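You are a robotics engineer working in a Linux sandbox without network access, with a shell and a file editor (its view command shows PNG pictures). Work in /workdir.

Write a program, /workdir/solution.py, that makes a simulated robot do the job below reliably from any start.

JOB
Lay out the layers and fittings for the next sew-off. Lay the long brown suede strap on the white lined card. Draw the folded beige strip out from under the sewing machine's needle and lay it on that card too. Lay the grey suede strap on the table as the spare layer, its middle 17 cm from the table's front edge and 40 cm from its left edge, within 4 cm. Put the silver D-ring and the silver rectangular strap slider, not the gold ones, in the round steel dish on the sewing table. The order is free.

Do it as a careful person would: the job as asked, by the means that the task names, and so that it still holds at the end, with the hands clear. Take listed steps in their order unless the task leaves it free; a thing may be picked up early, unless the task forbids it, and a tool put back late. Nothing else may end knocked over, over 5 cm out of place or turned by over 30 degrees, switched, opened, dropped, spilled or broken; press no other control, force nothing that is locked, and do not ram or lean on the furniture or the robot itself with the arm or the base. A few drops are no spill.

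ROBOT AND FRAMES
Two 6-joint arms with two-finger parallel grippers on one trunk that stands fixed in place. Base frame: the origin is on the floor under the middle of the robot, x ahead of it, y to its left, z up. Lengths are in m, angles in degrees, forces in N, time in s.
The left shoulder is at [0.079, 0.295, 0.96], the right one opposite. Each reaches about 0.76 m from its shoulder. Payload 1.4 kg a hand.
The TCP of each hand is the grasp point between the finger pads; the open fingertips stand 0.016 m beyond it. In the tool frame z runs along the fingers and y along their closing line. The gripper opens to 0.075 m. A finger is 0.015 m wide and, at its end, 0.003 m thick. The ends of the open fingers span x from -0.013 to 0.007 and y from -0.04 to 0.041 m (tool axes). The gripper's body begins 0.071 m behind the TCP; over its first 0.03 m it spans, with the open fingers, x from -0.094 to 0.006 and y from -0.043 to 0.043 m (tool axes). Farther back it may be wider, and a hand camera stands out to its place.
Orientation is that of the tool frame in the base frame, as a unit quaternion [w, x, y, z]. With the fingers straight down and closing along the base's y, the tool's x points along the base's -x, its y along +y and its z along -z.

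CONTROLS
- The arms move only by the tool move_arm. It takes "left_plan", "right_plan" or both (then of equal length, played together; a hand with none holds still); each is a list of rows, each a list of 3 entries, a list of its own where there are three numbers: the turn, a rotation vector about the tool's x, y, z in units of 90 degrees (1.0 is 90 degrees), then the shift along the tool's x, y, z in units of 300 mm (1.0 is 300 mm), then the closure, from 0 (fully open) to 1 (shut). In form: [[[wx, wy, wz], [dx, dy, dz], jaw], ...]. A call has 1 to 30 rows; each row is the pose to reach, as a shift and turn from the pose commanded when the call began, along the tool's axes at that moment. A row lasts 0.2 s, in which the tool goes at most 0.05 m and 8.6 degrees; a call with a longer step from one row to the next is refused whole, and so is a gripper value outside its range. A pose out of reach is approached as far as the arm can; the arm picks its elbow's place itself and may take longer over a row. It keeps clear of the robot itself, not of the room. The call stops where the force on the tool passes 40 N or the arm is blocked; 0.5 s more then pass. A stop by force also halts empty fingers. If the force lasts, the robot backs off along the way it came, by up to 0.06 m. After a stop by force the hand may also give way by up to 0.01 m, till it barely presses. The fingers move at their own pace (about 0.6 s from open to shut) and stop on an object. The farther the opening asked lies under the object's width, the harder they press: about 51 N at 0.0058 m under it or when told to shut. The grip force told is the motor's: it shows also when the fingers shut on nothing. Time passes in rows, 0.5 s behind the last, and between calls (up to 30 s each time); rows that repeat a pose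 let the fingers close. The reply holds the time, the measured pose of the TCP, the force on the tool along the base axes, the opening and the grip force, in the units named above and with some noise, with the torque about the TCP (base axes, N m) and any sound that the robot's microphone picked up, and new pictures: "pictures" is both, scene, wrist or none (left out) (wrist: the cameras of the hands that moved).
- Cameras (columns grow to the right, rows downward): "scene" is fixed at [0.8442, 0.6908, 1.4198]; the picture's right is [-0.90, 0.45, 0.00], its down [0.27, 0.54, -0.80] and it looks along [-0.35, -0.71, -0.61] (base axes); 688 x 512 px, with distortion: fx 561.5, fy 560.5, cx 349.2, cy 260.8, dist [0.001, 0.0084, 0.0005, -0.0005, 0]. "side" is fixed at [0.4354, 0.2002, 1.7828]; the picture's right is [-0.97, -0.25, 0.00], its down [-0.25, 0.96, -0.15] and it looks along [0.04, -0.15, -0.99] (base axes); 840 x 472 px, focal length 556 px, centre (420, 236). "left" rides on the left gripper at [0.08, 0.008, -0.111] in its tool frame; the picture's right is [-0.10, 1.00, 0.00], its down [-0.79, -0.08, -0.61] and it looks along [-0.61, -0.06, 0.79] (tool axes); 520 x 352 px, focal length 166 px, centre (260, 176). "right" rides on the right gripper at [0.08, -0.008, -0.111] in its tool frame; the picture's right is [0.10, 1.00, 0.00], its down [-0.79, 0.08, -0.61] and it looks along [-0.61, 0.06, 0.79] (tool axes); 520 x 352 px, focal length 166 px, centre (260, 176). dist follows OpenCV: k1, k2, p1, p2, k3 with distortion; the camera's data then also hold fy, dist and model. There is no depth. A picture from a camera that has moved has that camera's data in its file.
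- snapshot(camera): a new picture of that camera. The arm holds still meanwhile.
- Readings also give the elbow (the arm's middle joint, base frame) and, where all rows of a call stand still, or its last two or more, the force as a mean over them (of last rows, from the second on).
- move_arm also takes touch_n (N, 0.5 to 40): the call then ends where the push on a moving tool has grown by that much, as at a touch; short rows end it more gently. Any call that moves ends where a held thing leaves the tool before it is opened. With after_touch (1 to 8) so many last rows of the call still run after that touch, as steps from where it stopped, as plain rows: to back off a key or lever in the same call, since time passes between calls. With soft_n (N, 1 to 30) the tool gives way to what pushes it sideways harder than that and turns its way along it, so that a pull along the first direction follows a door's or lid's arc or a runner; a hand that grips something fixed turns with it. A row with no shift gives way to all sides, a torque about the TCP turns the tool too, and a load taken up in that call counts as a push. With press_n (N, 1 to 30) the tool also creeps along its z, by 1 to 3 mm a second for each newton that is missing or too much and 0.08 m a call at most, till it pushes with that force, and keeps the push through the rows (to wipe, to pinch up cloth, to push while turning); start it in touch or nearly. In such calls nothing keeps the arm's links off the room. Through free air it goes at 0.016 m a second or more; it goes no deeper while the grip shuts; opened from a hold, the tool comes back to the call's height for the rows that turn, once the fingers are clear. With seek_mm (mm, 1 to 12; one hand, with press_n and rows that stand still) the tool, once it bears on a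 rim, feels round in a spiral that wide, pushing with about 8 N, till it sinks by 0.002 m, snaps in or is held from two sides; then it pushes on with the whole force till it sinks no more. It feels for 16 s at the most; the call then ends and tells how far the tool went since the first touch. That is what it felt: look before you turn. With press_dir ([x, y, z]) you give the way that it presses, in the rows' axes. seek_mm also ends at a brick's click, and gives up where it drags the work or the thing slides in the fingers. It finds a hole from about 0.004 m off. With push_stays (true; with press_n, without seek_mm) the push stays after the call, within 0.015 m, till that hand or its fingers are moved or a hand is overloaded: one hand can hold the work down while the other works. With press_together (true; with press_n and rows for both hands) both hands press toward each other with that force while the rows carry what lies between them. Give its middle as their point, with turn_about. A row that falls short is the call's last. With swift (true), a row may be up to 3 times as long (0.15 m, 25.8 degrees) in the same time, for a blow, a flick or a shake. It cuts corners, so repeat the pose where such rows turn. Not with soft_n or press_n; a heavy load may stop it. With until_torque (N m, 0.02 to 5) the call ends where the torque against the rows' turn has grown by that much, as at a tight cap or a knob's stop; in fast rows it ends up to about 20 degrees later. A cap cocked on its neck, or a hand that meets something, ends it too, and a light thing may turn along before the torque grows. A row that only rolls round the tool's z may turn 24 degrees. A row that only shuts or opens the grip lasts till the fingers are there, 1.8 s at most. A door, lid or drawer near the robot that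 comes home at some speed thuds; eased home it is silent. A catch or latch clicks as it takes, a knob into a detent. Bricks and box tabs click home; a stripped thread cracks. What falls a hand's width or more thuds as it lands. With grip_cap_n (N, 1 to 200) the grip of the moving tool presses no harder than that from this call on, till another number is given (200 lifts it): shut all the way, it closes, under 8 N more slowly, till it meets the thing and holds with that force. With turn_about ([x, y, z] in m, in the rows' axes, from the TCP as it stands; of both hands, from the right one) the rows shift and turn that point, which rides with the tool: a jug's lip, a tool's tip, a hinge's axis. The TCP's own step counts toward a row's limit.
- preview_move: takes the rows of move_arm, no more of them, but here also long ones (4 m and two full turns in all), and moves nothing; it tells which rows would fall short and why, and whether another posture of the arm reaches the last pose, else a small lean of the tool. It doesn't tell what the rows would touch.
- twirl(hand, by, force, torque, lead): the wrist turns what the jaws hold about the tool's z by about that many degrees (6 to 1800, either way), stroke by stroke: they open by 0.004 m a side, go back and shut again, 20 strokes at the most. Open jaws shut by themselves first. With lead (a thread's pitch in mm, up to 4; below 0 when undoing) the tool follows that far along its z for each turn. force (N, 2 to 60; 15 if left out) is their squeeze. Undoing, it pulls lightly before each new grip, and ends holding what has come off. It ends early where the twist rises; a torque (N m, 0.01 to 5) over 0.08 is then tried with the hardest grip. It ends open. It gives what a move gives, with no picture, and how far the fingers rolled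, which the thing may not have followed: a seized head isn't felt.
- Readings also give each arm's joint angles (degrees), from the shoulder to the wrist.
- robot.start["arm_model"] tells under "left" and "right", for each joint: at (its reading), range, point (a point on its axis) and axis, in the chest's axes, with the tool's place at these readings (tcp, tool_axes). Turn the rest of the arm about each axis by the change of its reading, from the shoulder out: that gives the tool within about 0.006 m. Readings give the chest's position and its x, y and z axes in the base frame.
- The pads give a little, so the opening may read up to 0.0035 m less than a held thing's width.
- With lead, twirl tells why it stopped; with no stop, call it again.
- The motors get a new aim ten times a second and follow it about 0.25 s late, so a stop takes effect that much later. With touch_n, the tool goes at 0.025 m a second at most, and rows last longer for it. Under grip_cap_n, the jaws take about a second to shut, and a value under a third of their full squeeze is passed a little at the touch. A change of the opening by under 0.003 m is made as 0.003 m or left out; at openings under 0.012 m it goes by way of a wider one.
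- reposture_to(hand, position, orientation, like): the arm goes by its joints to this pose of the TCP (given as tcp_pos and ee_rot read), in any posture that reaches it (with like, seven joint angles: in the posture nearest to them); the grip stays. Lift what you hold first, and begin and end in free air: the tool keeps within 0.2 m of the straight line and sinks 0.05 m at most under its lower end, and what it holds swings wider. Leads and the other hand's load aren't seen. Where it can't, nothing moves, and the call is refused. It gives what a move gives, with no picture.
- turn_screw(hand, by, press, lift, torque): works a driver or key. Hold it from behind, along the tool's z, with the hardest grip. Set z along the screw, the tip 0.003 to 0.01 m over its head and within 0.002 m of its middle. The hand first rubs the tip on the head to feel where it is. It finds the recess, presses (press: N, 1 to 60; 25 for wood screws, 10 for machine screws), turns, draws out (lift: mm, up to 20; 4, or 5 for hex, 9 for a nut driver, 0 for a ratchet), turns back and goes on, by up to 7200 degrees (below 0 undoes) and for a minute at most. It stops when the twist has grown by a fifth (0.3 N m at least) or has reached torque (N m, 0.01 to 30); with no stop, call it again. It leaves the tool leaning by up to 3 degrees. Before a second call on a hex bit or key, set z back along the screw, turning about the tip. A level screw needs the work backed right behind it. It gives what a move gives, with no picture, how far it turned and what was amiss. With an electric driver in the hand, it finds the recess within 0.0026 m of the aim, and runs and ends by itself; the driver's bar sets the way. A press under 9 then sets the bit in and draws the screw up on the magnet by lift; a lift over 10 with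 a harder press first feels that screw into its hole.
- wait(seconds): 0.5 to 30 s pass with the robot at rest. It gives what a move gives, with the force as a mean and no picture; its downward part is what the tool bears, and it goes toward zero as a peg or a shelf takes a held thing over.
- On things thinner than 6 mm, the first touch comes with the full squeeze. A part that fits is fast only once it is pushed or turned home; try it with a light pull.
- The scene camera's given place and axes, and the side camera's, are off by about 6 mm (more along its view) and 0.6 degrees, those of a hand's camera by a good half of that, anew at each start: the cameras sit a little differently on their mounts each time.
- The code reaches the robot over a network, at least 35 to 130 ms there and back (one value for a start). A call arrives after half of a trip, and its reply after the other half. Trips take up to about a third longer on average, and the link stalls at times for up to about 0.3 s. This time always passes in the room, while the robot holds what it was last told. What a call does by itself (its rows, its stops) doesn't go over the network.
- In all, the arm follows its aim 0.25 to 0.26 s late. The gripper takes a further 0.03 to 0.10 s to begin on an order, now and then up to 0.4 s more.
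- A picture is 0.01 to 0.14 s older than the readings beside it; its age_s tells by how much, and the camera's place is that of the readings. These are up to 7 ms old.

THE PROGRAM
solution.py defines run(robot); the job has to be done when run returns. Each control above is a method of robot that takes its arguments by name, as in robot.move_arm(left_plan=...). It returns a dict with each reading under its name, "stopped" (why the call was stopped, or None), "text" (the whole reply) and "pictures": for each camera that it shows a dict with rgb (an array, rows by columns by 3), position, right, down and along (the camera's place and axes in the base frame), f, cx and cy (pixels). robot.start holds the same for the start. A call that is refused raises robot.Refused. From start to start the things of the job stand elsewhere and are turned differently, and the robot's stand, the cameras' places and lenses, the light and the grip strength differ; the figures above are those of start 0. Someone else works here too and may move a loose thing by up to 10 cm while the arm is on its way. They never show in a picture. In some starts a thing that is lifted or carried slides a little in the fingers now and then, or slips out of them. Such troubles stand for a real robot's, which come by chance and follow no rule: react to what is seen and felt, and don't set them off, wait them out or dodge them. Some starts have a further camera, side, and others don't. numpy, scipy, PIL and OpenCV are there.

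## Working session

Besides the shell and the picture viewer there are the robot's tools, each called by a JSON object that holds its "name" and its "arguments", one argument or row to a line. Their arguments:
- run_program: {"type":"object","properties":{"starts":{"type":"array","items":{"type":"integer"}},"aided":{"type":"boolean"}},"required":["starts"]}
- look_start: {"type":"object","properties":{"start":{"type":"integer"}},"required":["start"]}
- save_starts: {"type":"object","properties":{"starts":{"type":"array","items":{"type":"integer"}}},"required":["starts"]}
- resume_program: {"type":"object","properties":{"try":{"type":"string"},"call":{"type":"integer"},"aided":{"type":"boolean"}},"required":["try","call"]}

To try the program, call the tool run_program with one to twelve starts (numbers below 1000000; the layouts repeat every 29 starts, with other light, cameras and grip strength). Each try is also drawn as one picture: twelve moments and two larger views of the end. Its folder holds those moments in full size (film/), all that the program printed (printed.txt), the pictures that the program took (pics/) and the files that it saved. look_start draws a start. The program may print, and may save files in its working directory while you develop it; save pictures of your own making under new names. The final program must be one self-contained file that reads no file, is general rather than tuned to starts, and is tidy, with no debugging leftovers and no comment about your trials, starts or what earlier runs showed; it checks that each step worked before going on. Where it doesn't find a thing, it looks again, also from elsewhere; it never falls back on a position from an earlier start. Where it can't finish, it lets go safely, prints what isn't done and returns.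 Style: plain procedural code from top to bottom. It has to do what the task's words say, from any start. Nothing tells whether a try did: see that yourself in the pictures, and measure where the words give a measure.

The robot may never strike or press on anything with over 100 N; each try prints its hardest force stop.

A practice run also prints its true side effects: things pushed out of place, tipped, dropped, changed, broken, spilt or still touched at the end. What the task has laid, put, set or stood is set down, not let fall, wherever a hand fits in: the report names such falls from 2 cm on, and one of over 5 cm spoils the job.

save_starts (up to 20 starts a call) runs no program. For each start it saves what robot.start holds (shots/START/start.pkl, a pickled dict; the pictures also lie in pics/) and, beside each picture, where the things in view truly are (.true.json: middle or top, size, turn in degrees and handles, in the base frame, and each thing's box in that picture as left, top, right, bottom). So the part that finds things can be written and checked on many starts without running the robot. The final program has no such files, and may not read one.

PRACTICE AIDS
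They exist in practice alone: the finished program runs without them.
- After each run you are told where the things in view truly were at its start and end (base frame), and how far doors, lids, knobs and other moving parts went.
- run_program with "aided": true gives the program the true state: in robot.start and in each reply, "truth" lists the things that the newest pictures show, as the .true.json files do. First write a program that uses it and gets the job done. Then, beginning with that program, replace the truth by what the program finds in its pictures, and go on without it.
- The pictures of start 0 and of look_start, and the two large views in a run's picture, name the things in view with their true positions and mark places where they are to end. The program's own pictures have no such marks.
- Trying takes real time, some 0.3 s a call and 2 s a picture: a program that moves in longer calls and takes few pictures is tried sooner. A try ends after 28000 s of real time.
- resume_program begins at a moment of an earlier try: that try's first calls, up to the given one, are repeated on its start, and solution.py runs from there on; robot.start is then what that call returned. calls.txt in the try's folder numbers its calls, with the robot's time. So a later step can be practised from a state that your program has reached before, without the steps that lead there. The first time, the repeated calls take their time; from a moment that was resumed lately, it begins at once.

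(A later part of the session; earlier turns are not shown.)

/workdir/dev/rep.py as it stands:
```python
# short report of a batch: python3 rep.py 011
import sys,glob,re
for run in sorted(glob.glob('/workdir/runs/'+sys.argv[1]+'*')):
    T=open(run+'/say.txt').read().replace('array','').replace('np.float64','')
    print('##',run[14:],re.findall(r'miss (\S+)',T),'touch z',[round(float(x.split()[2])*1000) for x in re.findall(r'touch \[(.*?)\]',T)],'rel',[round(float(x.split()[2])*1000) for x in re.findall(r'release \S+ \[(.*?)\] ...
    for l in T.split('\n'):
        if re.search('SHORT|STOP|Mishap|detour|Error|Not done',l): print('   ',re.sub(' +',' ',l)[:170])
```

{"name": "run_program", "arguments": {
  "starts": [133,120,123,124,144,128,142,135,132,126]
}}

```text
start 133: the program ran to its end; ended at 388 s after 256 calls; force stops 0; side effects: none; picture: runs/016_start133/film.png
truly, at the start (base frame, m): suede strap middle [0.55, 0.21, 0.761], its own corners [[0.474, 0.227, 0.763], [0.477, 0.182, 0.761], [0.626, 0.193, 0.761], [0.623, 0.238, 0.763]], 100% lying open; job card middle [0.596, 0.042, 0.76], turned -41.0 degrees; folded suede strip middle [0.802, -0.05, 0.83], its own corners [[0.857, -0.031, 0.859], [0.857, -0.069, 0.859], [0.855, -0.069, 0.861], [0.855, -0.032, 0.861]], 45% lying open; suede strap middle [0.531, 0.399, 0.761], its own corners [[0.458, 0.427, 0.763], [0.454, 0.382, 0.761], [0.603, 0.37, 0.761], [0.607, 0.415, 0.763]], 100% lying open; sewing table front top [0.51, -0.15, 0.76], turned -90.0 degrees; D-ring middle [0.43, 0.025, 0.762], turned -10.0 degrees; fittings dish middle [0.599, -0.299, 0.781], turned -163.0 degrees; strap slider middle [0.611, -0.103, 0.762], turned 113.0 degrees
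truly, at the end (base frame, m): suede strap middle [0.614, 0.06, 0.767], its own corners [[0.542, 0.089, 0.762], [0.57, 0.124, 0.766], [0.686, 0.033, 0.764], [0.659, -0.003, 0.761]], 100% lying open; job card middle [0.598, 0.042, 0.76], turned -41.0 degrees; folded suede strip middle [0.569, 0.037, 0.77], its own corners [[0.627, 0.023, 0.797], [0.605, -0.007, 0.797], [0.595, -0.015, 0.8], [0.619, 0.013, 0.801]], 52% lying open; suede strap middle [0.543, 0.214, 0.767], its own corners [[0.469, 0.237, 0.761], [0.469, 0.192, 0.761], [0.616, 0.19, 0.771], [0.617, 0.235, 0.769]], 99% lying open; sewing table front top [0.51, -0.15, 0.76], turned -90.0 degrees; D-ring middle [0.599, -0.277, 0.776], turned -10.0 degrees; fittings dish middle [0.599, -0.299, 0.781], turned -163.0 degrees; strap slider middle [0.595, -0.324, 0.776], turned 130.0 degrees
truly, parts that move: leather clip jaw turns from 0 (shut) to 28 (open) degrees: -0 at the start, -0 to -0 on the way, -0 at the end; slide plate slides from 0 (shut) to 50 (open) mm: 0 at the start, 0 to 0 on the way, 0 at the end; thread tension dial turns from 0 (shut) to 240 (open) degrees: -0 at the start, -0 to -0 on the way, 0 at the end; needle bar slides from -24 (shut) to 10 (open) mm: -0 at the start, -0 to -0 on the way, -0 at the end; presser foot thumb screw turns from 0 (shut) to 90 (open) degrees: 0 at the start, 0 to 0 on the way, 0 at the end; presser foot slides from 0 (shut) to 12 (open) mm: 11.4 at the start, 11.4 to 11.7 on the way, 11.7 at the end; zigzag slider slides from 0 (shut) to 36 (open) mm: 0 at the start, 0 to 0 on the way, 0 at the end; stitch length dial turns from 0 (shut) to 250 (open) degrees: 200 at the start, 200 to 200 on the way, 200 at the end
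Mishap: the fingers missed the brown strap.
All is laid out.

start 120: the program ran to its end; ended at 353 s after 218 calls; force stops 0; side effects: none; picture: runs/016_start120/film.png
truly, at the start (base frame, m): suede strap middle [0.55, 0.26, 0.761], its own corners [[0.474, 0.277, 0.763], [0.477, 0.232, 0.761], [0.626, 0.243, 0.761], [0.623, 0.288, 0.763]], 100% lying open; job card middle [0.605, 0.054, 0.76], turned 111.0 degrees; folded suede strip middle [0.802, 0.001, 0.83], its own corners [[0.857, 0.019, 0.859], [0.857, -0.018, 0.859], [0.855, -0.019, 0.861], [0.855, 0.019, 0.861]], 45% lying open; suede strap middle [0.53, 0.449, 0.761], its own corners [[0.458, 0.477, 0.763], [0.454, 0.432, 0.761], [0.603, 0.421, 0.761], [0.607, 0.465, 0.763]], 100% lying open; sewing table front top [0.51, -0.1, 0.76], turned -90.0 degrees; D-ring middle [0.395, -0.188, 0.762], turned -82.0 degrees; fittings dish middle [0.582, -0.149, 0.781], turned -3.0 degrees; strap slider middle [0.51, -0.043, 0.762], turned 164.0 degrees
truly, at the end (base frame, m): suede strap middle [0.624, 0.065, 0.768], its own corners [[0.624, 0.142, 0.77], [0.581, 0.129, 0.772], [0.626, -0.013, 0.761], [0.668, 0.002, 0.761]], 100% lying open; job card middle [0.606, 0.053, 0.76], turned 111.0 degrees; folded suede strip middle [0.591, 0.051, 0.769], its own corners [[0.614, -0.003, 0.798], [0.577, -0.005, 0.798], [0.573, -0.003, 0.799], [0.611, -0.001, 0.799]], 47% lying open; suede strap middle [0.544, 0.259, 0.765], its own corners [[0.469, 0.28, 0.762], [0.47, 0.235, 0.762], [0.619, 0.238, 0.768], [0.618, 0.282, 0.766]], 100% lying open; sewing table front top [0.51, -0.1, 0.76], turned -90.0 degrees; D-ring middle [0.583, -0.125, 0.776], turned -84.0 degrees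; fittings dish middle [0.582, -0.149, 0.781], turned -2.0 degrees; strap slider middle [0.581, -0.17, 0.776], turned 161.0 degrees
truly, parts that move: slide plate slides from 0 (shut) to 50 (open) mm: 0 at the start, 0 to 0 on the way, 0 at the end; leather clip jaw turns from 0 (shut) to 28 (open) degrees: -0 at the start, -0 to -0 on the way, -0 at the end; presser foot thumb screw turns from 0 (shut) to 90 (open) degrees: 0 at the start, 0 to 0 on the way, 0 at the end; thread tension dial turns from 0 (shut) to 240 (open) degrees: -0 at the start, -0 to -0 on the way, 0 at the end; needle bar slides from -24 (shut) to 10 (open) mm: -0 at the start, -0 to -0 on the way, -0 at the end; presser foot slides from 0 (shut) to 12 (open) mm: 11.4 at the start, 11.4 to 11.7 on the way, 11.7 at the end; zigzag slider slides from 0 (shut) to 36 (open) mm: 0 at the start, 0 to 0 on the way, 0 at the end; foot pressure knob turns from 0 (shut) to 180 (open) degrees: 90 at the start, 90 to 90 on the way, 90 at the end
All is laid out.

start 123: the program ran to its end; ended at 358 s after 221 calls; force stops 0; side effects: none; picture: runs/016_start123/film.png
truly, at the start (base frame, m): suede strap middle [0.17, 0.467, 0.761], its own corners [[0.104, 0.425, 0.763], [0.138, 0.396, 0.761], [0.236, 0.509, 0.761], [0.201, 0.538, 0.763]], 100% lying open; job card middle [0.26, 0.304, 0.76], turned -73.0 degrees; folded suede strip middle [0.532, 0.462, 0.83], its own corners [[0.557, 0.514, 0.859], [0.584, 0.487, 0.859], [0.583, 0.485, 0.861], [0.556, 0.512, 0.861]], 45% lying open; suede strap middle [0.022, 0.587, 0.761], its own corners [[-0.049, 0.555, 0.763], [-0.02, 0.521, 0.761], [0.094, 0.618, 0.761], [0.065, 0.652, 0.763]], 100% lying open; sewing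 table front top [0.396, 0.184, 0.76], turned -45.0 degrees; D-ring middle [0.303, 0.142, 0.762], turned -114.0 degrees; fittings dish middle [0.468, 0.028, 0.781], turned 30.0 degrees; strap slider middle [0.398, 0.258, 0.762], turned -62.0 degrees; thread tension dial middle [0.529, 0.405, 0.926], turned to -0.0 degrees (shut 0.0, open 240.0); zigzag slider middle [0.566, 0.354, 1.001], slid to 0.0 (shut 0.0, open 0.036); foot pressure knob middle [0.535, 0.466, 1.054], turned to 90.0 degrees (shut 0.0, open 180.0); presser foot middle [0.535, 0.467, 0.863], slid to 0.0114 (shut 0.0, open 0.012); presser foot thumb screw middle [0.53, 0.477, 0.86], turned to 0.0 degrees (shut 0.0, open 90.0); slide plate middle [0.498, 0.49, 0.821], slid to 0.0 (shut 0.0, open 0.05); doubled suede offcut middle [0.346, 0.557, 0.762], its own corners [[0.344, 0.624, 0.761], [0.384, 0.612, 0.761], [0.385, 0.604, 0.762], [0.345, 0.617, 0.762]], 55% lying open; presser foot lever middle [0.568, 0.499, 0.933], turned to 81.1 degrees (shut 0.0, open 85.0)
truly, at the end (base frame, m): suede strap middle [0.279, 0.292, 0.771], its own corners [[0.284, 0.37, 0.774], [0.241, 0.36, 0.775], [0.273, 0.216, 0.761], [0.317, 0.226, 0.761]], 97% lying open; job card middle [0.263, 0.29, 0.76], turned -72.0 degrees; folded suede strip middle [0.236, 0.3, 0.769], its own corners [[0.229, 0.243, 0.797], [0.194, 0.258, 0.797], [0.201, 0.256, 0.801], [0.235, 0.242, 0.799]], 48% lying open; suede strap middle [0.166, 0.468, 0.767], its own corners [[0.098, 0.431, 0.762], [0.13, 0.399, 0.761], [0.234, 0.505, 0.77], [0.202, 0.536, 0.77]], 99% lying open; sewing table front top [0.396, 0.184, 0.76], turned -45.0 degrees; D-ring middle [0.455, 0.05, 0.776], turned -111.0 degrees; fittings dish middle [0.468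, 0.028, 0.781], turned 30.0 degrees; strap slider middle [0.476, 0.012, 0.776], turned -60.0 degrees; foot pressure knob middle [0.535, 0.466, 1.054], turned to 90.0 degrees (shut 0.0, open 180.0); thread tension dial middle [0.529, 0.405, 0.926], turned to 0.0 degrees (shut 0.0, open 240.0); needle bar middle [0.531, 0.458, 0.884], slid to -0.0 (shut -0.024, open 0.01); doubled suede offcut middle [0.346, 0.557, 0.762], its own corners [[0.344, 0.624, 0.761], [0.384, 0.612, 0.761], [0.385, 0.604, 0.762], [0.345, 0.617, 0.762]], 55% lying open; slide plate middle [0.498, 0.49, 0.821], slid to 0.0 (shut 0.0, open 0.05); presser foot thumb screw middle [0.53, 0.477, 0.86], turned to 0.0 degrees (shut 0.0, open 90.0); doubled suede offcut middle [0.282, 0.6, 0.762], its own corners [[0.301, 0.658, 0.761], [0.336, 0.63, 0.761], [0.329, 0.624, 0.762], [0.294, 0.652, 0.762]], 55% lying open; presser foot middle [0.535, 0.467, 0.863], slid to 0.0117 (shut 0.0, open 0.012)
truly, parts that move: thread tension dial turns from 0 (shut) to 240 (open) degrees: -0 at the start, -0 to -0 on the way, 0 at the end; zigzag slider slides from 0 (shut) to 36 (open) mm: 0 at the start, 0 to 0 on the way, 0 at the end; foot pressure knob turns from 0 (shut) to 180 (open) degrees: 90 at the start, 90 to 90 on the way, 90 at the end; presser foot slides from 0 (shut) to 12 (open) mm: 11.4 at the start, 11.4 to 11.7 on the way, 11.7 at the end; presser foot thumb screw turns from 0 (shut) to 90 (open) degrees: 0 at the start, 0 to 0 on the way, 0 at the end; slide plate slides from 0 (shut) to 50 (open) mm: 0 at the start, 0 to 0 on the way, 0 at the end; presser foot lever turns from 0 (shut) to 85 (open) degrees: 81.1 at the start, 81.1 to 82.8 on the way, 82.8 at the end; needle bar slides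 from -24 (shut) to 10 (open) mm: -0 at the start, -0 to -0 on the way, -0 at the end
All is laid out.

start 124: the program ran to its end; ended at 355 s after 232 calls; force stops 0; side effects: none; picture: runs/016_start124/film.png
truly, at the start (base frame, m): suede strap middle [0.5, 0.16, 0.761], its own corners [[0.424, 0.177, 0.763], [0.427, 0.132, 0.761], [0.576, 0.143, 0.761], [0.573, 0.188, 0.763]], 100% lying open; job card middle [0.418, 0.04, 0.76], turned 133.0 degrees; folded suede strip middle [0.752, -0.1, 0.83], its own corners [[0.807, -0.081, 0.859], [0.807, -0.119, 0.859], [0.805, -0.119, 0.861], [0.805, -0.082, 0.861]], 45% lying open; suede strap middle [0.481, 0.349, 0.761], its own corners [[0.408, 0.377, 0.763], [0.404, 0.332, 0.761], [0.553, 0.32, 0.761], [0.557, 0.365, 0.763]], 100% lying open; sewing table front top [0.46, -0.2, 0.76], turned -90.0 degrees; D-ring middle [0.453, -0.147, 0.762], turned 56.0 degrees; fittings dish middle [0.511, -0.283, 0.781], turned -12.0 degrees; strap slider middle [0.548, -0.067, 0.762], turned 87.0 degrees; zigzag slider middle [0.701, -0.2, 1.001], slid to 0.0 (shut 0.0, open 0.036); stitch length dial middle [0.702, -0.322, 0.972], turned to 200.0 degrees (shut 0.0, open 250.0); thread tension dial middle [0.71, -0.138, 0.926], turned to -0.0 degrees (shut 0.0, open 240.0); reverse button middle [0.705, -0.322, 0.917], slid to -0.0 (shut 0.0, open 0.007); drop feed knob middle [0.693, -0.305, 0.832], turned to 0.0 degrees (shut 0.0, open 90.0); power switch middle [0.705, -0.332, 0.882], slid to 0.02 (shut 0.0, open 0.02); bobbin winder latch middle [0.729, -0.324, 1.051], slid to 0.0 (shut 0.0, open 0.008); sewing machine middle [0.755, -0.204, 0.925], turned -90.0 degrees
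truly, at the end (base frame, m): suede strap middle [0.433, 0.056, 0.769], its own corners [[0.403, 0.127, 0.761], [0.369, 0.099, 0.761], [0.463, -0.015, 0.773], [0.498, 0.014, 0.771]], 100% lying open; job card middle [0.414, 0.045, 0.76], turned 129.0 degrees; folded suede strip middle [0.4, 0.024, 0.77], its own corners [[0.345, 0.043, 0.797], [0.369, 0.071, 0.797], [0.38, 0.081, 0.798], [0.354, 0.055, 0.803]], 51% lying open; suede strap middle [0.496, 0.161, 0.764], its own corners [[0.421, 0.183, 0.762], [0.421, 0.138, 0.762], [0.57, 0.139, 0.766], [0.57, 0.183, 0.765]], 100% lying open; sewing table front top [0.46, -0.2, 0.76], turned -90.0 degrees; D-ring middle [0.512, -0.258, 0.776], turned 64.0 degrees; fittings dish middle [0.511, -0.283, 0.781], turned -12.0 degrees; strap slider middle [0.512, -0.301, 0.776], turned 90.0 degrees; stitch length dial middle [0.702, -0.322, 0.972], turned to 200.0 degrees (shut 0.0, open 250.0); reverse button middle [0.705, -0.322, 0.917], slid to -0.0 (shut 0.0, open 0.007); power switch middle [0.705, -0.332, 0.882], slid to 0.02 (shut 0.0, open 0.02)
truly, parts that move: zigzag slider slides from 0 (shut) to 36 (open) mm: 0 at the start, 0 to 0 on the way, 0 at the end; stitch length dial turns from 0 (shut) to 250 (open) degrees: 200 at the start, 200 to 200 on the way, 200 at the end; thread tension dial turns from 0 (shut) to 240 (open) degrees: -0 at the start, -0 to -0 on the way, 0 at the end; reverse button slides from 0 (shut) to 7 (open) mm: -0 at the start, -0 to -0 on the way, -0 at the end; drop feed knob turns from 0 (shut) to 90 (open) degrees: 0 at the start, 0 to 0 on the way, 0 at the end; power switch slides from 0 (shut) to 20 (open) mm: 20 at the start, 20 to 20 on the way, 20 at the end; bobbin winder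 latch slides from 0 (shut) to 8 (open) mm: 0 at the start, 0 to 0 on the way, 0 at the end; leather clip jaw turns from 0 (shut) to 28 (open) degrees: -0 at the start, -0 to -0 on the way, -0 at the end
All is laid out.

start 144: the program ran to its end; ended at 416 s after 273 calls; force stops 0; side effects: none; picture: runs/016_start144/film.png
truly, at the start (base frame, m): suede strap middle [0.5, 0.21, 0.761], its own corners [[0.424, 0.227, 0.763], [0.427, 0.182, 0.761], [0.576, 0.193, 0.761], [0.573, 0.238, 0.763]], 100% lying open; job card middle [0.463, -0.003, 0.76], turned 112.0 degrees; folded suede strip middle [0.752, -0.05, 0.83], its own corners [[0.807, -0.031, 0.859], [0.807, -0.069, 0.859], [0.805, -0.069, 0.861], [0.805, -0.032, 0.861]], 45% lying open; suede strap middle [0.481, 0.399, 0.761], its own corners [[0.408, 0.427, 0.763], [0.404, 0.382, 0.761], [0.553, 0.37, 0.761], [0.557, 0.415, 0.763]], 100% lying open; sewing table front top [0.46, -0.15, 0.76], turned -90.0 degrees; D-ring middle [0.393, -0.187, 0.762], turned -67.0 degrees; fittings dish middle [0.512, -0.313, 0.781], turned -146.0 degrees; strap slider middle [0.394, -0.116, 0.762], turned 167.0 degrees; zigzag slider middle [0.701, -0.15, 1.001], slid to 0.0 (shut 0.0, open 0.036); thread tension dial middle [0.71, -0.088, 0.926], turned to -0.0 degrees (shut 0.0, open 240.0); stitch length dial middle [0.702, -0.272, 0.972], turned to 200.0 degrees (shut 0.0, open 250.0); reverse button middle [0.705, -0.272, 0.917], slid to -0.0 (shut 0.0, open 0.007); thread take-up lever middle [0.733, -0.057, 0.997], turned to 0.0 degrees (shut -25.0, open 60.0); drop feed knob middle [0.693, -0.255, 0.832], turned to 0.0 degrees (shut 0.0, open 90.0); power switch middle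 [0.705, -0.282, 0.882], slid to 0.02 (shut 0.0, open 0.02)
truly, at the end (base frame, m): suede strap middle [0.482, 0.016, 0.769], its own corners [[0.477, 0.093, 0.761], [0.435, 0.078, 0.764], [0.487, -0.061, 0.773], [0.529, -0.046, 0.769]], 99% lying open; job card middle [0.456, 0.009, 0.76], turned 112.0 degrees; folded suede strip middle [0.441, 0.006, 0.768], its own corners [[0.4, 0.051, 0.793], [0.434, 0.066, 0.792], [0.438, 0.066, 0.795], [0.403, 0.052, 0.796]], 48% lying open; suede strap middle [0.491, 0.22, 0.767], its own corners [[0.417, 0.242, 0.762], [0.418, 0.197, 0.761], [0.566, 0.197, 0.771], [0.566, 0.242, 0.769]], 100% lying open; sewing table front top [0.46, -0.15, 0.76], turned -90.0 degrees; D-ring middle [0.515, -0.291, 0.776], turned -73.0 degrees; fittings dish middle [0.512, -0.313, 0.781], turned -146.0 degrees; strap slider middle [0.511, -0.336, 0.776], turned -169.0 degrees
truly, parts that move: zigzag slider slides from 0 (shut) to 36 (open) mm: 0 at the start, 0 to 0 on the way, 0 at the end; thread tension dial turns from 0 (shut) to 240 (open) degrees: -0 at the start, -0 to -0 on the way, 0 at the end; stitch length dial turns from 0 (shut) to 250 (open) degrees: 200 at the start, 200 to 200 on the way, 200 at the end; reverse button slides from 0 (shut) to 7 (open) mm: -0 at the start, -0 to -0 on the way, -0 at the end; thread take-up lever turns from -25 (shut) to 60 (open) degrees: 0 at the start, 0 to 0 on the way, 0 at the end; drop feed knob turns from 0 (shut) to 90 (open) degrees: 0 at the start, 0 to 0 on the way, 0 at the end; power switch slides from 0 (shut) to 20 (open) mm: 20 at the start, 20 to 20 on the way, 20 at the end; leather clip jaw turns from 0 (shut) to 28 (open) degrees: -0 at the start, -0 to -0 on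 the way, -0 at the end
All is laid out.

start 128: the program ran to its end; ended at 366 s after 225 calls; force stops 0; side effects: none; picture: runs/016_start128/film.png
truly, at the start (base frame, m): suede strap middle [0.5, 0.26, 0.761], its own corners [[0.424, 0.277, 0.763], [0.427, 0.232, 0.761], [0.576, 0.243, 0.761], [0.573, 0.288, 0.763]], 100% lying open; job card middle [0.567, 0.074, 0.76], turned 109.0 degrees; folded suede strip middle [0.752, 0.0, 0.83], its own corners [[0.807, 0.019, 0.859], [0.807, -0.019, 0.859], [0.805, -0.019, 0.861], [0.805, 0.018, 0.861]], 45% lying open; suede strap middle [0.481, 0.449, 0.761], its own corners [[0.408, 0.477, 0.763], [0.404, 0.432, 0.761], [0.553, 0.42, 0.761], [0.557, 0.465, 0.763]], 100% lying open; sewing table front top [0.46, -0.1, 0.76], turned -90.0 degrees; D-ring middle [0.417, 0.159, 0.762], turned -147.0 degrees; fittings dish middle [0.501, -0.142, 0.781], turned -22.0 degrees; strap slider middle [0.438, 0.078, 0.762], turned -28.0 degrees; zigzag slider middle [0.701, -0.1, 1.001], slid to 0.0 (shut 0.0, open 0.036); thread tension dial middle [0.71, -0.038, 0.926], turned to -0.0 degrees (shut 0.0, open 240.0)
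truly, at the end (base frame, m): suede strap middle [0.551, 0.074, 0.769], its own corners [[0.551, 0.151, 0.774], [0.508, 0.139, 0.771], [0.552, -0.004, 0.761], [0.595, 0.01, 0.762]], 100% lying open; job card middle [0.564, 0.067, 0.76], turned 107.0 degrees; folded suede strip middle [0.592, 0.086, 0.77], its own corners [[0.632, 0.046, 0.798], [0.598, 0.03, 0.798], [0.591, 0.028, 0.8], [0.626, 0.043, 0.803]], 48% lying open; suede strap middle [0.495, 0.265, 0.767], its own corners [[0.421, 0.288, 0.762], [0.421, 0.243, 0.761], [0.57, 0.243, 0.77], [0.57, 0.287, 0.77]], 99% lying open; sewing table front top [0.46, -0.1, 0.76], turned -90.0 degrees; D-ring middle [0.552, -0.098, 0.776], turned -149.0 degrees; fittings dish middle [0.554, -0.12, 0.781], turned -21.0 degrees; strap slider middle [0.551, -0.144, 0.776], turned -61.0 degrees; suede brush middle [0.65, -0.6, 0.776], turned -10.0 degrees
truly, parts that move: zigzag slider slides from 0 (shut) to 36 (open) mm: 0 at the start, 0 to 0 on the way, 0 at the end; thread tension dial turns from 0 (shut) to 240 (open) degrees: -0 at the start, -0 to -0 on the way, 0 at the end; slide plate slides from 0 (shut) to 50 (open) mm: 0 at the start, 0 to 0 on the way, 0 at the end; leather clip jaw turns from 0 (shut) to 28 (open) degrees: -0 at the start, -0 to -0 on the way, -0 at the end; needle bar slides from -24 (shut) to 10 (open) mm: -0 at the start, -0 to -0 on the way, -0 at the end; presser foot thumb screw turns from 0 (shut) to 90 (open) degrees: 0 at the start, 0 to 0 on the way, 0 at the end; presser foot slides from 0 (shut) to 12 (open) mm: 11.4 at the start, 11.4 to 11.7 on the way, 11.7 at the end; foot pressure knob turns from 0 (shut) to 180 (open) degrees: 90 at the start, 90 to 90 on the way,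 90 at the end
All is laid out.

start 142: the program ran to its end; ended at 721 s after 458 calls; force stops 0; side effects: none; picture: runs/016_start142/film.png
truly, at the start (base frame, m): suede strap middle [0.5, 0.21, 0.761], its own corners [[0.424, 0.227, 0.763], [0.427, 0.182, 0.761], [0.576, 0.193, 0.761], [0.573, 0.238, 0.763]], 100% lying open; job card middle [0.561, 0.056, 0.76], turned 109.0 degrees; folded suede strip middle [0.752, -0.05, 0.83], its own corners [[0.807, -0.031, 0.859], [0.807, -0.069, 0.859], [0.805, -0.069, 0.861], [0.805, -0.032, 0.861]], 45% lying open; suede strap middle [0.481, 0.399, 0.761], its own corners [[0.408, 0.427, 0.763], [0.404, 0.382, 0.761], [0.553, 0.37, 0.761], [0.557, 0.415, 0.763]], 100% lying open; sewing table front top [0.46, -0.15, 0.76], turned -90.0 degrees; D-ring middle [0.393, -0.005, 0.762], turned 85.0 degrees; fittings dish middle [0.481, -0.255, 0.781], turned -35.0 degrees; strap slider middle [0.48, -0.112, 0.762], turned 102.0 degrees; zigzag slider middle [0.701, -0.15, 1.001], slid to 0.0 (shut 0.0, open 0.036); thread tension dial middle [0.71, -0.088, 0.926], turned to -0.0 degrees (shut 0.0, open 240.0); stitch length dial middle [0.702, -0.272, 0.972], turned to 200.0 degrees (shut 0.0, open 250.0); reverse button middle [0.705, -0.272, 0.917], slid to -0.0 (shut 0.0, open 0.007); doubled suede offcut middle [0.673, 0.225, 0.762], its own corners [[0.729, 0.252, 0.761], [0.733, 0.208, 0.761], [0.724, 0.209, 0.762], [0.719, 0.253, 0.762]], 55% lying open; doubled suede offcut middle [0.689, 0.149, 0.762], its own corners [[0.735, 0.198, 0.761], [0.754, 0.161, 0.761], [0.749, 0.155, 0.762], [0.73, 0.193, 0.762]], 55% lying open; drop feed knob middle [0.693, -0.255, 0.832], turned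 to 0.0 degrees (shut 0.0, open 90.0); power switch middle [0.705, -0.282, 0.882], slid to 0.02 (shut 0.0, open 0.02)
truly, at the end (base frame, m): suede strap middle [0.654, 0.023, 0.769], its own corners [[0.713, 0.073, 0.761], [0.676, 0.098, 0.761], [0.595, -0.026, 0.775], [0.632, -0.051, 0.771]], 99% lying open; job card middle [0.633, 0.036, 0.76], turned 117.0 degrees; folded suede strip middle [0.619, 0.007, 0.769], its own corners [[0.581, 0.055, 0.796], [0.616, 0.067, 0.797], [0.614, 0.064, 0.797], [0.579, 0.051, 0.796]], 48% lying open; suede strap middle [0.496, 0.209, 0.767], its own corners [[0.421, 0.23, 0.763], [0.422, 0.185, 0.761], [0.571, 0.187, 0.77], [0.57, 0.232, 0.769]], 100% lying open; sewing table front top [0.46, -0.15, 0.76], turned -90.0 degrees; D-ring middle [0.48, -0.239, 0.776], turned 96.0 degrees; fittings dish middle [0.481, -0.255, 0.781], turned -35.0 degrees; strap slider middle [0.481, -0.282, 0.776], turned 99.0 degrees
truly, parts that move: zigzag slider slides from 0 (shut) to 36 (open) mm: 0 at the start, 0 to 0 on the way, 0 at the end; thread tension dial turns from 0 (shut) to 240 (open) degrees: -0 at the start, -0 to -0 on the way, 0 at the end; stitch length dial turns from 0 (shut) to 250 (open) degrees: 200 at the start, 200 to 200 on the way, 200 at the end; reverse button slides from 0 (shut) to 7 (open) mm: -0 at the start, -0 to -0 on the way, -0 at the end; drop feed knob turns from 0 (shut) to 90 (open) degrees: 0 at the start, 0 to 0 on the way, 0 at the end; power switch slides from 0 (shut) to 20 (open) mm: 20 at the start, 20 to 20 on the way, 20 at the end; leather clip jaw turns from 0 (shut) to 28 (open) degrees: -0 at the start, -0 to -0 on the way, -0 at the end; slide plate slides from 0 (shut) to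 50 (open) mm: 0 at the start, 0 to 0 on the way, 0 at the end
All is laid out.

start 135: the program ran to its end; ended at 384 s after 238 calls; force stops 0; side effects: none; picture: runs/016_start135/film.png
truly, at the start (base frame, m): suede strap middle [0.5, 0.26, 0.761], its own corners [[0.424, 0.277, 0.763], [0.427, 0.232, 0.761], [0.576, 0.243, 0.761], [0.573, 0.288, 0.763]], 100% lying open; job card middle [0.431, -0.098, 0.76], turned -12.0 degrees; folded suede strip middle [0.752, 0.0, 0.83], its own corners [[0.807, 0.019, 0.859], [0.807, -0.019, 0.859], [0.805, -0.019, 0.861], [0.805, 0.018, 0.861]], 45% lying open; suede strap middle [0.481, 0.449, 0.761], its own corners [[0.408, 0.477, 0.763], [0.404, 0.432, 0.761], [0.553, 0.42, 0.761], [0.557, 0.465, 0.763]], 100% lying open; sewing table front top [0.46, -0.1, 0.76], turned -90.0 degrees; D-ring middle [0.374, -0.196, 0.762], turned -59.0 degrees; fittings dish middle [0.477, -0.305, 0.781], turned 88.0 degrees; strap slider middle [0.541, -0.182, 0.762], turned -5.0 degrees; zigzag slider middle [0.701, -0.1, 1.001], slid to 0.0 (shut 0.0, open 0.036); stitch length dial middle [0.702, -0.222, 0.972], turned to 200.0 degrees (shut 0.0, open 250.0); reverse button middle [0.705, -0.222, 0.917], slid to -0.0 (shut 0.0, open 0.007); drop feed knob middle [0.693, -0.205, 0.832], turned to 0.0 degrees (shut 0.0, open 90.0); power switch middle [0.705, -0.232, 0.882], slid to 0.02 (shut 0.0, open 0.02); thread tension dial middle [0.71, -0.038, 0.926], turned to -0.0 degrees (shut 0.0, open 240.0); bobbin winder latch middle [0.729, -0.224, 1.051], slid to 0.0 (shut 0.0, open 0.008); thread take-up lever middle [0.733, -0.007, 0.997], turned to 0.0 degrees (shut -25.0, open 60.0)
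truly, at the end (base frame, m): suede strap middle [0.443, -0.077, 0.769], its own corners [[0.372, -0.044, 0.771], [0.366, -0.088, 0.774], [0.513, -0.108, 0.761], [0.519, -0.064, 0.762]], 99% lying open; job card middle [0.441, -0.095, 0.76], turned -7.0 degrees; folded suede strip middle [0.427, -0.125, 0.77], its own corners [[0.483, -0.129, 0.797], [0.47, -0.164, 0.797], [0.476, -0.151, 0.803], [0.486, -0.115, 0.799]], 51% lying open; suede strap middle [0.501, 0.268, 0.767], its own corners [[0.426, 0.29, 0.762], [0.427, 0.245, 0.761], [0.575, 0.246, 0.771], [0.575, 0.291, 0.769]], 99% lying open; sewing table front top [0.46, -0.1, 0.76], turned -90.0 degrees; D-ring middle [0.475, -0.278, 0.776], turned -61.0 degrees; fittings dish middle [0.477, -0.305, 0.781], turned 88.0 degrees; strap slider middle [0.473, -0.322, 0.776], turned 11.0 degrees; suede brush middle [0.65, -0.6, 0.776], turned -10.0 degrees
truly, parts that move: zigzag slider slides from 0 (shut) to 36 (open) mm: 0 at the start, 0 to 0 on the way, 0 at the end; stitch length dial turns from 0 (shut) to 250 (open) degrees: 200 at the start, 200 to 200 on the way, 200 at the end; reverse button slides from 0 (shut) to 7 (open) mm: -0 at the start, -0 to -0 on the way, -0 at the end; drop feed knob turns from 0 (shut) to 90 (open) degrees: 0 at the start, 0 to 0 on the way, 0 at the end; power switch slides from 0 (shut) to 20 (open) mm: 20 at the start, 20 to 20 on the way, 20 at the end; thread tension dial turns from 0 (shut) to 240 (open) degrees: -0 at the start, -0 to -0 on the way, 0 at the end; bobbin winder latch slides from 0 (shut) to 8 (open) mm: 0 at the start, 0 to 0 on the way, 0 at the end; thread take-up lever turns from -25 (shut) to 60 (open) degrees: 0 at the start, 0 to 0 on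 the way, 0 at the end
Mishap: the fingers met something beside the beige strip.
All is laid out.

start 132: the program ran to its end; ended at 355 s after 220 calls; force stops 0; side effects: none; picture: runs/016_start132/film.png
truly, at the start (base frame, m): suede strap middle [0.55, 0.16, 0.761], its own corners [[0.474, 0.177, 0.763], [0.477, 0.132, 0.761], [0.626, 0.143, 0.761], [0.623, 0.188, 0.763]], 100% lying open; job card middle [0.508, 0.075, 0.76], turned -179.0 degrees; folded suede strip middle [0.802, -0.1, 0.83], its own corners [[0.857, -0.081, 0.859], [0.857, -0.119, 0.859], [0.855, -0.119, 0.861], [0.855, -0.082, 0.861]], 45% lying open; suede strap middle [0.531, 0.349, 0.761], its own corners [[0.458, 0.377, 0.763], [0.454, 0.332, 0.761], [0.603, 0.32, 0.761], [0.607, 0.365, 0.763]], 100% lying open; sewing table front top [0.51, -0.2, 0.76], turned -90.0 degrees; D-ring middle [0.404, 0.039, 0.762], turned -41.0 degrees; fittings dish middle [0.517, -0.318, 0.781], turned -69.0 degrees; strap slider middle [0.471, -0.052, 0.762], turned -9.0 degrees
truly, at the end (base frame, m): suede strap middle [0.503, 0.095, 0.768], its own corners [[0.429, 0.118, 0.769], [0.429, 0.073, 0.772], [0.577, 0.073, 0.761], [0.577, 0.118, 0.762]], 100% lying open; job card middle [0.508, 0.075, 0.76], turned -179.0 degrees; folded suede strip middle [0.503, 0.056, 0.769], its own corners [[0.56, 0.069, 0.798], [0.556, 0.032, 0.798], [0.554, 0.031, 0.799], [0.558, 0.068, 0.799]], 45% lying open; suede strap middle [0.545, 0.162, 0.767], its own corners [[0.471, 0.186, 0.762], [0.47, 0.141, 0.761], [0.618, 0.138, 0.769], [0.619, 0.183, 0.77]], 100% lying open; sewing table front top [0.51, -0.2, 0.76], turned -90.0 degrees; D-ring middle [0.514, -0.296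, 0.776], turned -38.0 degrees; fittings dish middle [0.517, -0.318, 0.781], turned -69.0 degrees; strap slider middle [0.513, -0.341, 0.776], turned 10.0 degrees
truly, parts that move: leather clip jaw turns from 0 (shut) to 28 (open) degrees: -0 at the start, -0 to -0 on the way, -0 at the end; slide plate slides from 0 (shut) to 50 (open) mm: 0 at the start, 0 to 0 on the way, 0 at the end; thread tension dial turns from 0 (shut) to 240 (open) degrees: -0 at the start, -0 to -0 on the way, 0 at the end; zigzag slider slides from 0 (shut) to 36 (open) mm: 0 at the start, 0 to 0 on the way, 0 at the end; presser foot slides from 0 (shut) to 12 (open) mm: 11.4 at the start, 11.4 to 11.7 on the way, 11.7 at the end; foot pressure knob turns from 0 (shut) to 180 (open) degrees: 90 at the start, 90 to 90 on the way, 90 at the end; presser foot lever turns from 0 (shut) to 85 (open) degrees: 81.1 at the start, 81.1 to 83.3 on the way, 82.9 at the end; stitch length dial turns from 0 (shut) to 250 (open) degrees: 200 at the start, 200 to 200 on the way, 200 at the end
All is laid out.

start 126: the program ran to its end; ended at 566 s after 352 calls; force stops 0; side effects: none; picture: runs/016_start126/film.png
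truly, at the start (base frame, m): suede strap middle [0.5, 0.16, 0.761], its own corners [[0.424, 0.177, 0.763], [0.427, 0.132, 0.761], [0.576, 0.143, 0.761], [0.573, 0.188, 0.763]], 100% lying open; job card middle [0.451, 0.056, 0.76], turned -168.0 degrees; folded suede strip middle [0.752, -0.1, 0.83], its own corners [[0.807, -0.081, 0.859], [0.807, -0.119, 0.859], [0.805, -0.119, 0.861], [0.805, -0.082, 0.861]], 45% lying open; suede strap middle [0.481, 0.349, 0.761], its own corners [[0.408, 0.377, 0.763], [0.404, 0.332, 0.761], [0.553, 0.32, 0.761], [0.557, 0.365, 0.763]], 100% lying open; sewing table front top [0.46, -0.2, 0.76], turned -90.0 degrees; D-ring middle [0.381, -0.111, 0.762], turned -179.0 degrees; fittings dish middle [0.528, -0.24, 0.781], turned -137.0 degrees; strap slider middle [0.404, -0.074, 0.762], turned -81.0 degrees
truly, at the end (base frame, m): suede strap middle [0.455, 0.039, 0.768], its own corners [[0.378, 0.048, 0.762], [0.386, 0.004, 0.761], [0.532, 0.031, 0.767], [0.523, 0.075, 0.77]], 99% lying open; job card middle [0.451, 0.056, 0.76], turned -168.0 degrees; folded suede strip middle [0.752, -0.1, 0.83], its own corners [[0.807, -0.081, 0.859], [0.807, -0.119, 0.859], [0.805, -0.119, 0.861], [0.805, -0.082, 0.861]], 45% lying open; suede strap middle [0.497, 0.164, 0.767], its own corners [[0.422, 0.184, 0.763], [0.424, 0.139, 0.761], [0.572, 0.144, 0.77], [0.571, 0.189, 0.769]], 100% lying open; sewing table front top [0.46, -0.2, 0.76], turned -90.0 degrees; D-ring middle [0.528, -0.221, 0.776], turned -161.0 degrees; fittings dish middle [0.528, -0.24, 0.781], turned -137.0 degrees; strap slider middle [0.527, -0.263, 0.776], turned -70.0 degrees; stitch length dial middle [0.702, -0.322, 0.972], turned to 200.0 degrees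 (shut 0.0, open 250.0); reverse button middle [0.705, -0.322, 0.917], slid to -0.0 (shut 0.0, open 0.007); power switch middle [0.705, -0.332, 0.882], slid to 0.02 (shut 0.0, open 0.02)
truly, parts that move: stitch length dial turns from 0 (shut) to 250 (open) degrees: 200 at the start, 200 to 200 on the way, 200 at the end; reverse button slides from 0 (shut) to 7 (open) mm: -0 at the start, -0 to -0 on the way, -0 at the end; power switch slides from 0 (shut) to 20 (open) mm: 20 at the start, 20 to 20 on the way, 20 at the end; leather clip jaw turns from 0 (shut) to 28 (open) degrees: -0 at the start, -0 to -0 on the way, -0 at the end; slide plate slides from 0 (shut) to 50 (open) mm: 0 at the start, 0 to 0 on the way, 0 at the end; needle bar slides from -24 (shut) to 10 (open) mm: -0 at the start, -0 to -0 on the way, -0 at the end; thread tension dial turns from 0 (shut) to 240 (open) degrees: -0 at the start, -0 to -0 on the way, -0 at the end; zigzag slider slides from 0 (shut) to 36 (open) mm: 0 at the start, 0 to 0 on the way, 0 at the end
Mishap: the fingers missed the beige strip.
Mishap: the fingers missed the beige strip.
Mishap: the fingers missed the beige strip.
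Mishap: the fingers missed the beige strip.
Mishap: the fingers missed the beige strip.
Mishap: the fingers missed the beige strip.
Not done: beige strip.
```

```bash
cd /workdir/dev; python3 rep.py 016 | cut -c1-200; sed -n '/===== beige/,$p' ../runs/016_start126/say.txt | sed 's/array//g; s/np.float64//g' | cut -c1-130 | head -24; head -2 ../runs/016_start126/say.txt | cut -c1-100
```

```text
## 016_start120 ['0.47'] touch z [3, 1, 2, 1, 6, -2, 4, 7, 4, 6] rel [3, 5, 6, 17, 12] gap [29.9, 29.7, 33.9, 4.4, 4.7]
## 016_start123 ['0.32'] touch z [1, 4, 1, 6, 2, -3, 2, -2, 8, 2] rel [6, 12, 0, 6, 10] gap [23.8, 29.6, 36.7, 2.7, 2.7]
    166 detour [0. 0. 0.07]
## 016_start124 ['0.56'] touch z [0, -1, 1, 0, 0, -1, 2, 2, 2, 3] rel [0, 2, 4, 7, 9] gap [24.2, 29.8, 36.8, 2.8, 6.4]
## 016_start126 ['0.42'] touch z [4, 0, 2, 0, -14, -11, -14, -9, -9, -5, 1, 2, 2, 3] rel [3, 2, 7, 12] gap [30.0, 29.6, 0.0, 0.0, 0.0, 0.0, 0.0, 0.0, 2.7, 7.4]
    130 PRINT Mishap: the fingers missed the beige strip.
    157 PRINT Mishap: the fingers missed the beige strip.
    187 PRINT Mishap: the fingers missed the beige strip.
    216 PRINT Mishap: the fingers missed the beige strip.
    242 PRINT Mishap: the fingers missed the beige strip.
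    268 PRINT Mishap: the fingers missed the beige strip.
    353 PRINT Not done: beige strip.
## 016_start128 ['0.43'] touch z [4, 2, 1, -1, 5, 7, 4, 5, 3, 3] rel [5, 2, 13, 14, 11] gap [23.8, 29.7, 37.0, 2.9, 3.5]
## 016_start132 ['0.45'] touch z [2, 0, 1, 0, 0, -4, 3, 3, 3, 2] rel [1, 1, 0, 10, 13] gap [24.0, 29.8, 36.8, 4.8, 5.8]
## 016_start133 ['0.44'] touch z [3, 1, 2, 2, 0, 2, 5, 5, 6, 5, 5] rel [5, 4, 10, 20, 12] gap [23.7, 34.6, 36.8, 0.0, 2.9, 2.9]
    173 PRINT Mishap: the fingers missed the brown strap.
## 016_start135 ['0.43'] touch z [2, 0, -1, -2, 15, 6, 4, 3, 5, 2, 2] rel [0, 0, 8, 10, 9] gap [23.8, 29.9, 36.9, 2.7, 2.9]
    122 PRINT Mishap: the fingers met something beside the beige strip.
## 016_start142 ['0.43'] touch z [4, 2, 2, 2, 2, 0, 5, 5, 6, 17, 3, 3, 8, 4, 2, 3, 4, 4] rel [3, 3, 6, 18, 24, 10, 16, 10, 9] gap [24.4, 29.6, 36.8, 19.1, 37.7, 2.9, 4.1, 7.0, 33.9]
## 016_start144 ['0.4'] touch z [0, 0, 1, 0, 2, -3, 1, -1, 3, 3, 2, 3] rel [5, 1, 1, 6, 16, 9] gap [23.8, 29.9, 38.3, 36.5, 3.5, 3.2]
107 ===== beige strip
109 strip end scene [ 0.7101  0.1799 -0.0005] 0.44454300883881975 [ 0.386 -0.394]
110 strip end side [ 0.6061  0.155  -0.0005] 0.21847710930689013 [ 0.282 -0.419]
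113 strip end left [ 0.6272  0.4029 -0.0005] 0.22790081434308654 [ 0.303 -0.171]
116 strip end left [ 0.6272  0.3959 -0.0005] 0.21105725715899237 [ 0.303 -0.178]
119 strip end left [ 0.7152  0.4029 -0.0005] 0.16422399729919113 [ 0.391 -0.171]
119 pinch beige strip left cost 1.1 tilt 62 offset -0.050 -0.0877837926856678
129 touch [-0.0017  0.0003 -0.014 ] 0
130 gap 0.0 10.9 [-0.0008  0.0006 -0.013 ]
130 PRINT Mishap: the fingers missed the beige strip.
134   find scene card (([0.447, 0.064, 0.211]), 0.98)
134 ===== beige strip
135 strip end scene [ 0.7111  0.1799 -0.0005] 0.44078641907982935 [ 0.387 -0.394]
136 strip end side [ 0.617   0.083  -0.0005] 0.2592172014015584 [ 0.293 -0.491]
140 strip end left [ 0.5821  0.12   -0.0005] 0.11810716326277357 [ 0.258 -0.454]
143 strip end left [ 0.5811  0.113  -0.0005] 0.11931101483191742 [ 0.257 -0.461]
146 strip end left [ 0.6181  0.178  -0.0005] 0.19847943786326436 [ 0.294 -0.396]
146 pinch beige strip left cost 1.2 tilt 62 offset -0.050 -0.0877837926856678
156 touch [-0.0004  0.0006 -0.0114] 0
157 gap 0.0 19.7 [ 0.0017  0.0002 -0.009 ]
157 PRINT Mishap: the fingers missed the beige strip.
161   find scene card (([0.447, 0.064, 0.211]), 0.98)
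161 ===== beige strip
162 strip end scene [ 0.7111  0.1809 -0.0005] 0.43972954236795286 [ 0.387 -0.393]
36 miss 0.42
36 strip end [ 0.6859 -0.0941 -0.0005] 0.302338151500592 [ 0.362 -0.668] {'card': array([0.447, 0.06
```

```bash
cd /workdir/dev; sed -n '/===== beige/,$p' ../runs/016_start142/say.txt | sed 's/array//g; s/np.float64//g; s/  */ /g' | grep -v 'dish' | cut -c1-100 | head -120
```

```text
107 ===== beige strip
109 strip end scene [ 0.6876 -0.047 0.0043] 0.7766982932069791 [ 0.362 -0.662]
109 pinch beige strip left cost 1.3 tilt 64 offset -0.050 -0.08292518930610432
119 touch [ 0.0055 -0.0023 0.002 ] 2
120 gap 0.0368 7.3 [ 0.0052 -0.0032 0.0024]
124 find side card (([0.559, 0.057, 1.908]), 0.91)
124 lay cost 1.1 tilt 45 heading 289
127 find left card (([0.559, 0.057, 1.908]), 0.99)
147 touch [ 0.0029 -0.0012 0.0003] 1
148 release 0.0017 [ 0.0028 -0.0028 0.0057]
152 find scene beige strip (([0.512, 0.132, 1.732]), 0.59)
152 find scene card (([0.559, 0.057, 1.908]), 0.77)
153 find side beige strip (([0.507, 0.212, 0.031]), 0.35)
153 find side card (([0.559, 0.057, 1.908]), 0.77)
157 find left beige strip (([0.535, 0.208, 0.083]), 0.39)
157 find left card (([0.559, 0.057, 1.908]), 0.79)
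160 find left beige strip (([0.523, 0.206, 0.031]), 0.42)
160 find left card (([0.559, 0.057, 1.908]), 0.8)
163 find left beige strip (([0.543, 0.122, 1.968]), 0.02)
163 find left card (([0.559, 0.057, 1.908]), 0.69)
163 ===== beige strip
163 pinch beige strip left cost 3.2 tilt 25 offset 0.000 None
166 find left beige strip (([0.646, 0.151, 0.659]), 0.19)
168 find scene beige strip (([0.514, 0.131, 1.758]), 0.58)
169 find side beige strip (([0.505, 0.211, 0.004]), 0.35)
172 find left beige strip (([0.546, 0.101, 1.627]), 0.07)
175 find left beige strip (([0.51 , 0.209, 0.004]), 0.41)
178 find left beige strip (([0.536, 0.096, 2.256]), 0.29)
178 pinch beige strip left cost 3.2 tilt 25 offset 0.000 None
186 touch [ 0.0017 -0.0005 0.0046] 2
187 gap 0.0191 4.2 [ 0.0063 -0.0052 0.0049]
189 find side card (([0.559, 0.057, 1.908]), 0.91)
189 lay cost 0.1 tilt 25 heading 289
192 find left card (([0.565, 0.041, 2.046]), 0.18)
193 find side card (([0.599, 0.035, 0.606]), 0.39)
193 lay cost 1.2 tilt 25 heading 34
196 find left card (([0.593, 0.025, 2.23 ]), 0.55)
196 lay cost 0.2 tilt 25 heading 307
199 find left card (([0.593, 0.025, 2.23 ]), 0.83)
211 touch [ 0.006 -0.0026 0.0053] 2
212 release 0.0064 [ 0.0068 -0.0042 0.0177]
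216 find scene beige strip (([ 0.528, -0.016, 0.711]), 0.84)
216 find scene card (([0.593, 0.025, 2.23 ]), 0.91)
217 find side beige strip (([ 0.538, -0.013, 0.606]), 0.89)
217 find side card (([0.593, 0.025, 2.23 ]), 0.85)
221 find left beige strip (([ 0.538, -0.01 , 0.606]), 0.7)
221 find left card (([0.593, 0.025, 2.23 ]), 0.85)
224 find left beige strip (([ 0.539, -0.01 , 0.606]), 0.67)
224 find left card (([0.593, 0.025, 2.23 ]), 0.86)
227 find left beige strip (([ 0.535, -0.009, 0.737]), 0.72)
227 find left card (([0.593, 0.025, 2.23 ]), 0.9)
227 ===== beige strip
227 pinch beige strip left cost 0.5 tilt 35 offset 0.000 None
230 find left beige strip (([ 0.551, -0.009, 0.58 ]), 0.48)
230 pinch beige strip left cost 0.9 tilt 40 offset 0.000 None
238 touch [0.0015 0.0012 0.0056] 2
239 gap 0.0377 5.1 [0.0016 0.0007 0.0058]
241 find side card (([0.593, 0.025, 2.23 ]), 0.51)
241 lay cost 0.1 tilt 40 heading 307
245 find left card (([0.615, 0.033, 2.256]), 0.7)
245 lay cost 0.0 tilt 40 heading 309
248 find left card (([0.615, 0.033, 2.256]), 0.59)
258 touch [ 0.0025 -0.0011 0.017 ] 4
259 release 0.0116 [ 0.002 -0.0008 0.0239]
263 find scene beige strip (([0.599, 0.034, 2.23 ]), 0.85)
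263 find scene card (([0.615, 0.033, 2.256]), 0.62)
263 ===== brown strap
263 pinch brown strap left cost 0.5 tilt 35 offset 0.000 None
267 find left brown strap (([0.511, 0.219, 0.057]), 0.84)
267 pinch brown strap left cost 0.5 tilt 35 offset 0.000 None
270 find left brown strap (([0.511, 0.219, 0.057]), 0.85)
270 pinch brown strap left cost 0.5 tilt 35 offset 0.000 None
278 touch [-0.0001 0.0003 0.0029] 2
279 gap 0.0029 54.8 [ 0.0124 -0.002 0.0035]
281 find side card (([0.615, 0.033, 2.256]), 0.62)
283 lay cost 0.0 tilt 35 heading 309
287 find left card (([0.615, 0.033, 2.256]), 0.37)
299 touch [ 0.006 -0.0022 0.0032] 2
300 release 0.0029 [0.0007 0.0006 0.0097]
304 find scene brown strap (([0.647, 0.052, 2.989]), 0.83)
304 find scene card (([0.615, 0.033, 2.256]), 0.45)
305 find side brown strap (([0.651, 0.058, 2.989]), 0.76)
305 find side card (([0.615, 0.033, 2.256]), 0.5)
309 find left brown strap (([0.667, 0.054, 2.963]), 0.78)
309 find left card (([0.615, 0.033, 2.256]), 0.48)
312 find left brown strap (([0.665, 0.056, 2.963]), 0.79)
312 find left card (([0.615, 0.033, 2.256]), 0.48)
315 find left brown strap (([0.669, 0.048, 2.963]), 0.81)
315 find left card (([0.615, 0.033, 2.256]), 0.43)
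315 ===== brown strap
315 pinch brown strap left cost 3.6 tilt 35 offset -0.020 None
319 find left brown strap (([0.675, 0.05 , 2.963]), 0.81)
319 pinch brown strap left cost 3.8 tilt 35 offset -0.020 None
327 touch [ 0.0025 -0.0016 0.0076] 2
328 gap 0.0041 14.8 [-0.0012 -0.0133 0.0085]
330 find side card (([0.615, 0.033, 2.256]), 0.38)
331 lay cost 0.0 tilt 35 heading 309
334 find left card (([0.621, 0.033, 1.994]), 0.44)
334 lay cost 0.0 tilt 35 heading 294
337 find left card (([0.621, 0.033, 1.994]), 0.46)
351 touch [ 0.0031 -0.0022 0.0042] 2
352 release 0.0038 [ 0.0057 -0.0017 0.0156]
356 find scene brown strap (([0.621, 0.062, 1.785]), 0.89)
356 find scene card (([0.635, 0.035, 2.046]), 0.49)
356 ===== grey strap
356 pinch grey strap left cost 0.0 tilt 5 offset 0.000 None
360 find left grey strap (([ 0.479, 0.399, -0.074]), 0.92)
360 pinch grey strap left cost 0.0 tilt 5 offset 0.000 None
369 touch [ 0.0013 -0.0002 0.0017] 2
370 gap 0.007 7.2 [ 0.004 -0.0034 0.0029]
371 lay cost 0.0 tilt 5 heading 0
382 touch [ 0.0025 -0.0007 0.0031] 2
383 release 0.0029 [ 0.0027 -0.0023 0.0104]
387 find scene grey strap (([0.493, 0.208, 0.004]), 0.87)
387 ===== final
388 find scene beige strip (([0.595, 0.046, 2.989]), 0.56)
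388 find scene brown strap (([0.623, 0.062, 1.758]), 0.86)
388 find scene card (([0.635, 0.035, 2.046]), 0.48)
389 find side beige strip (([0.589, 0.041, 2.203]), 0.52)
389 find side brown strap (([0.625, 0.07 , 1.785]), 0.88)
```

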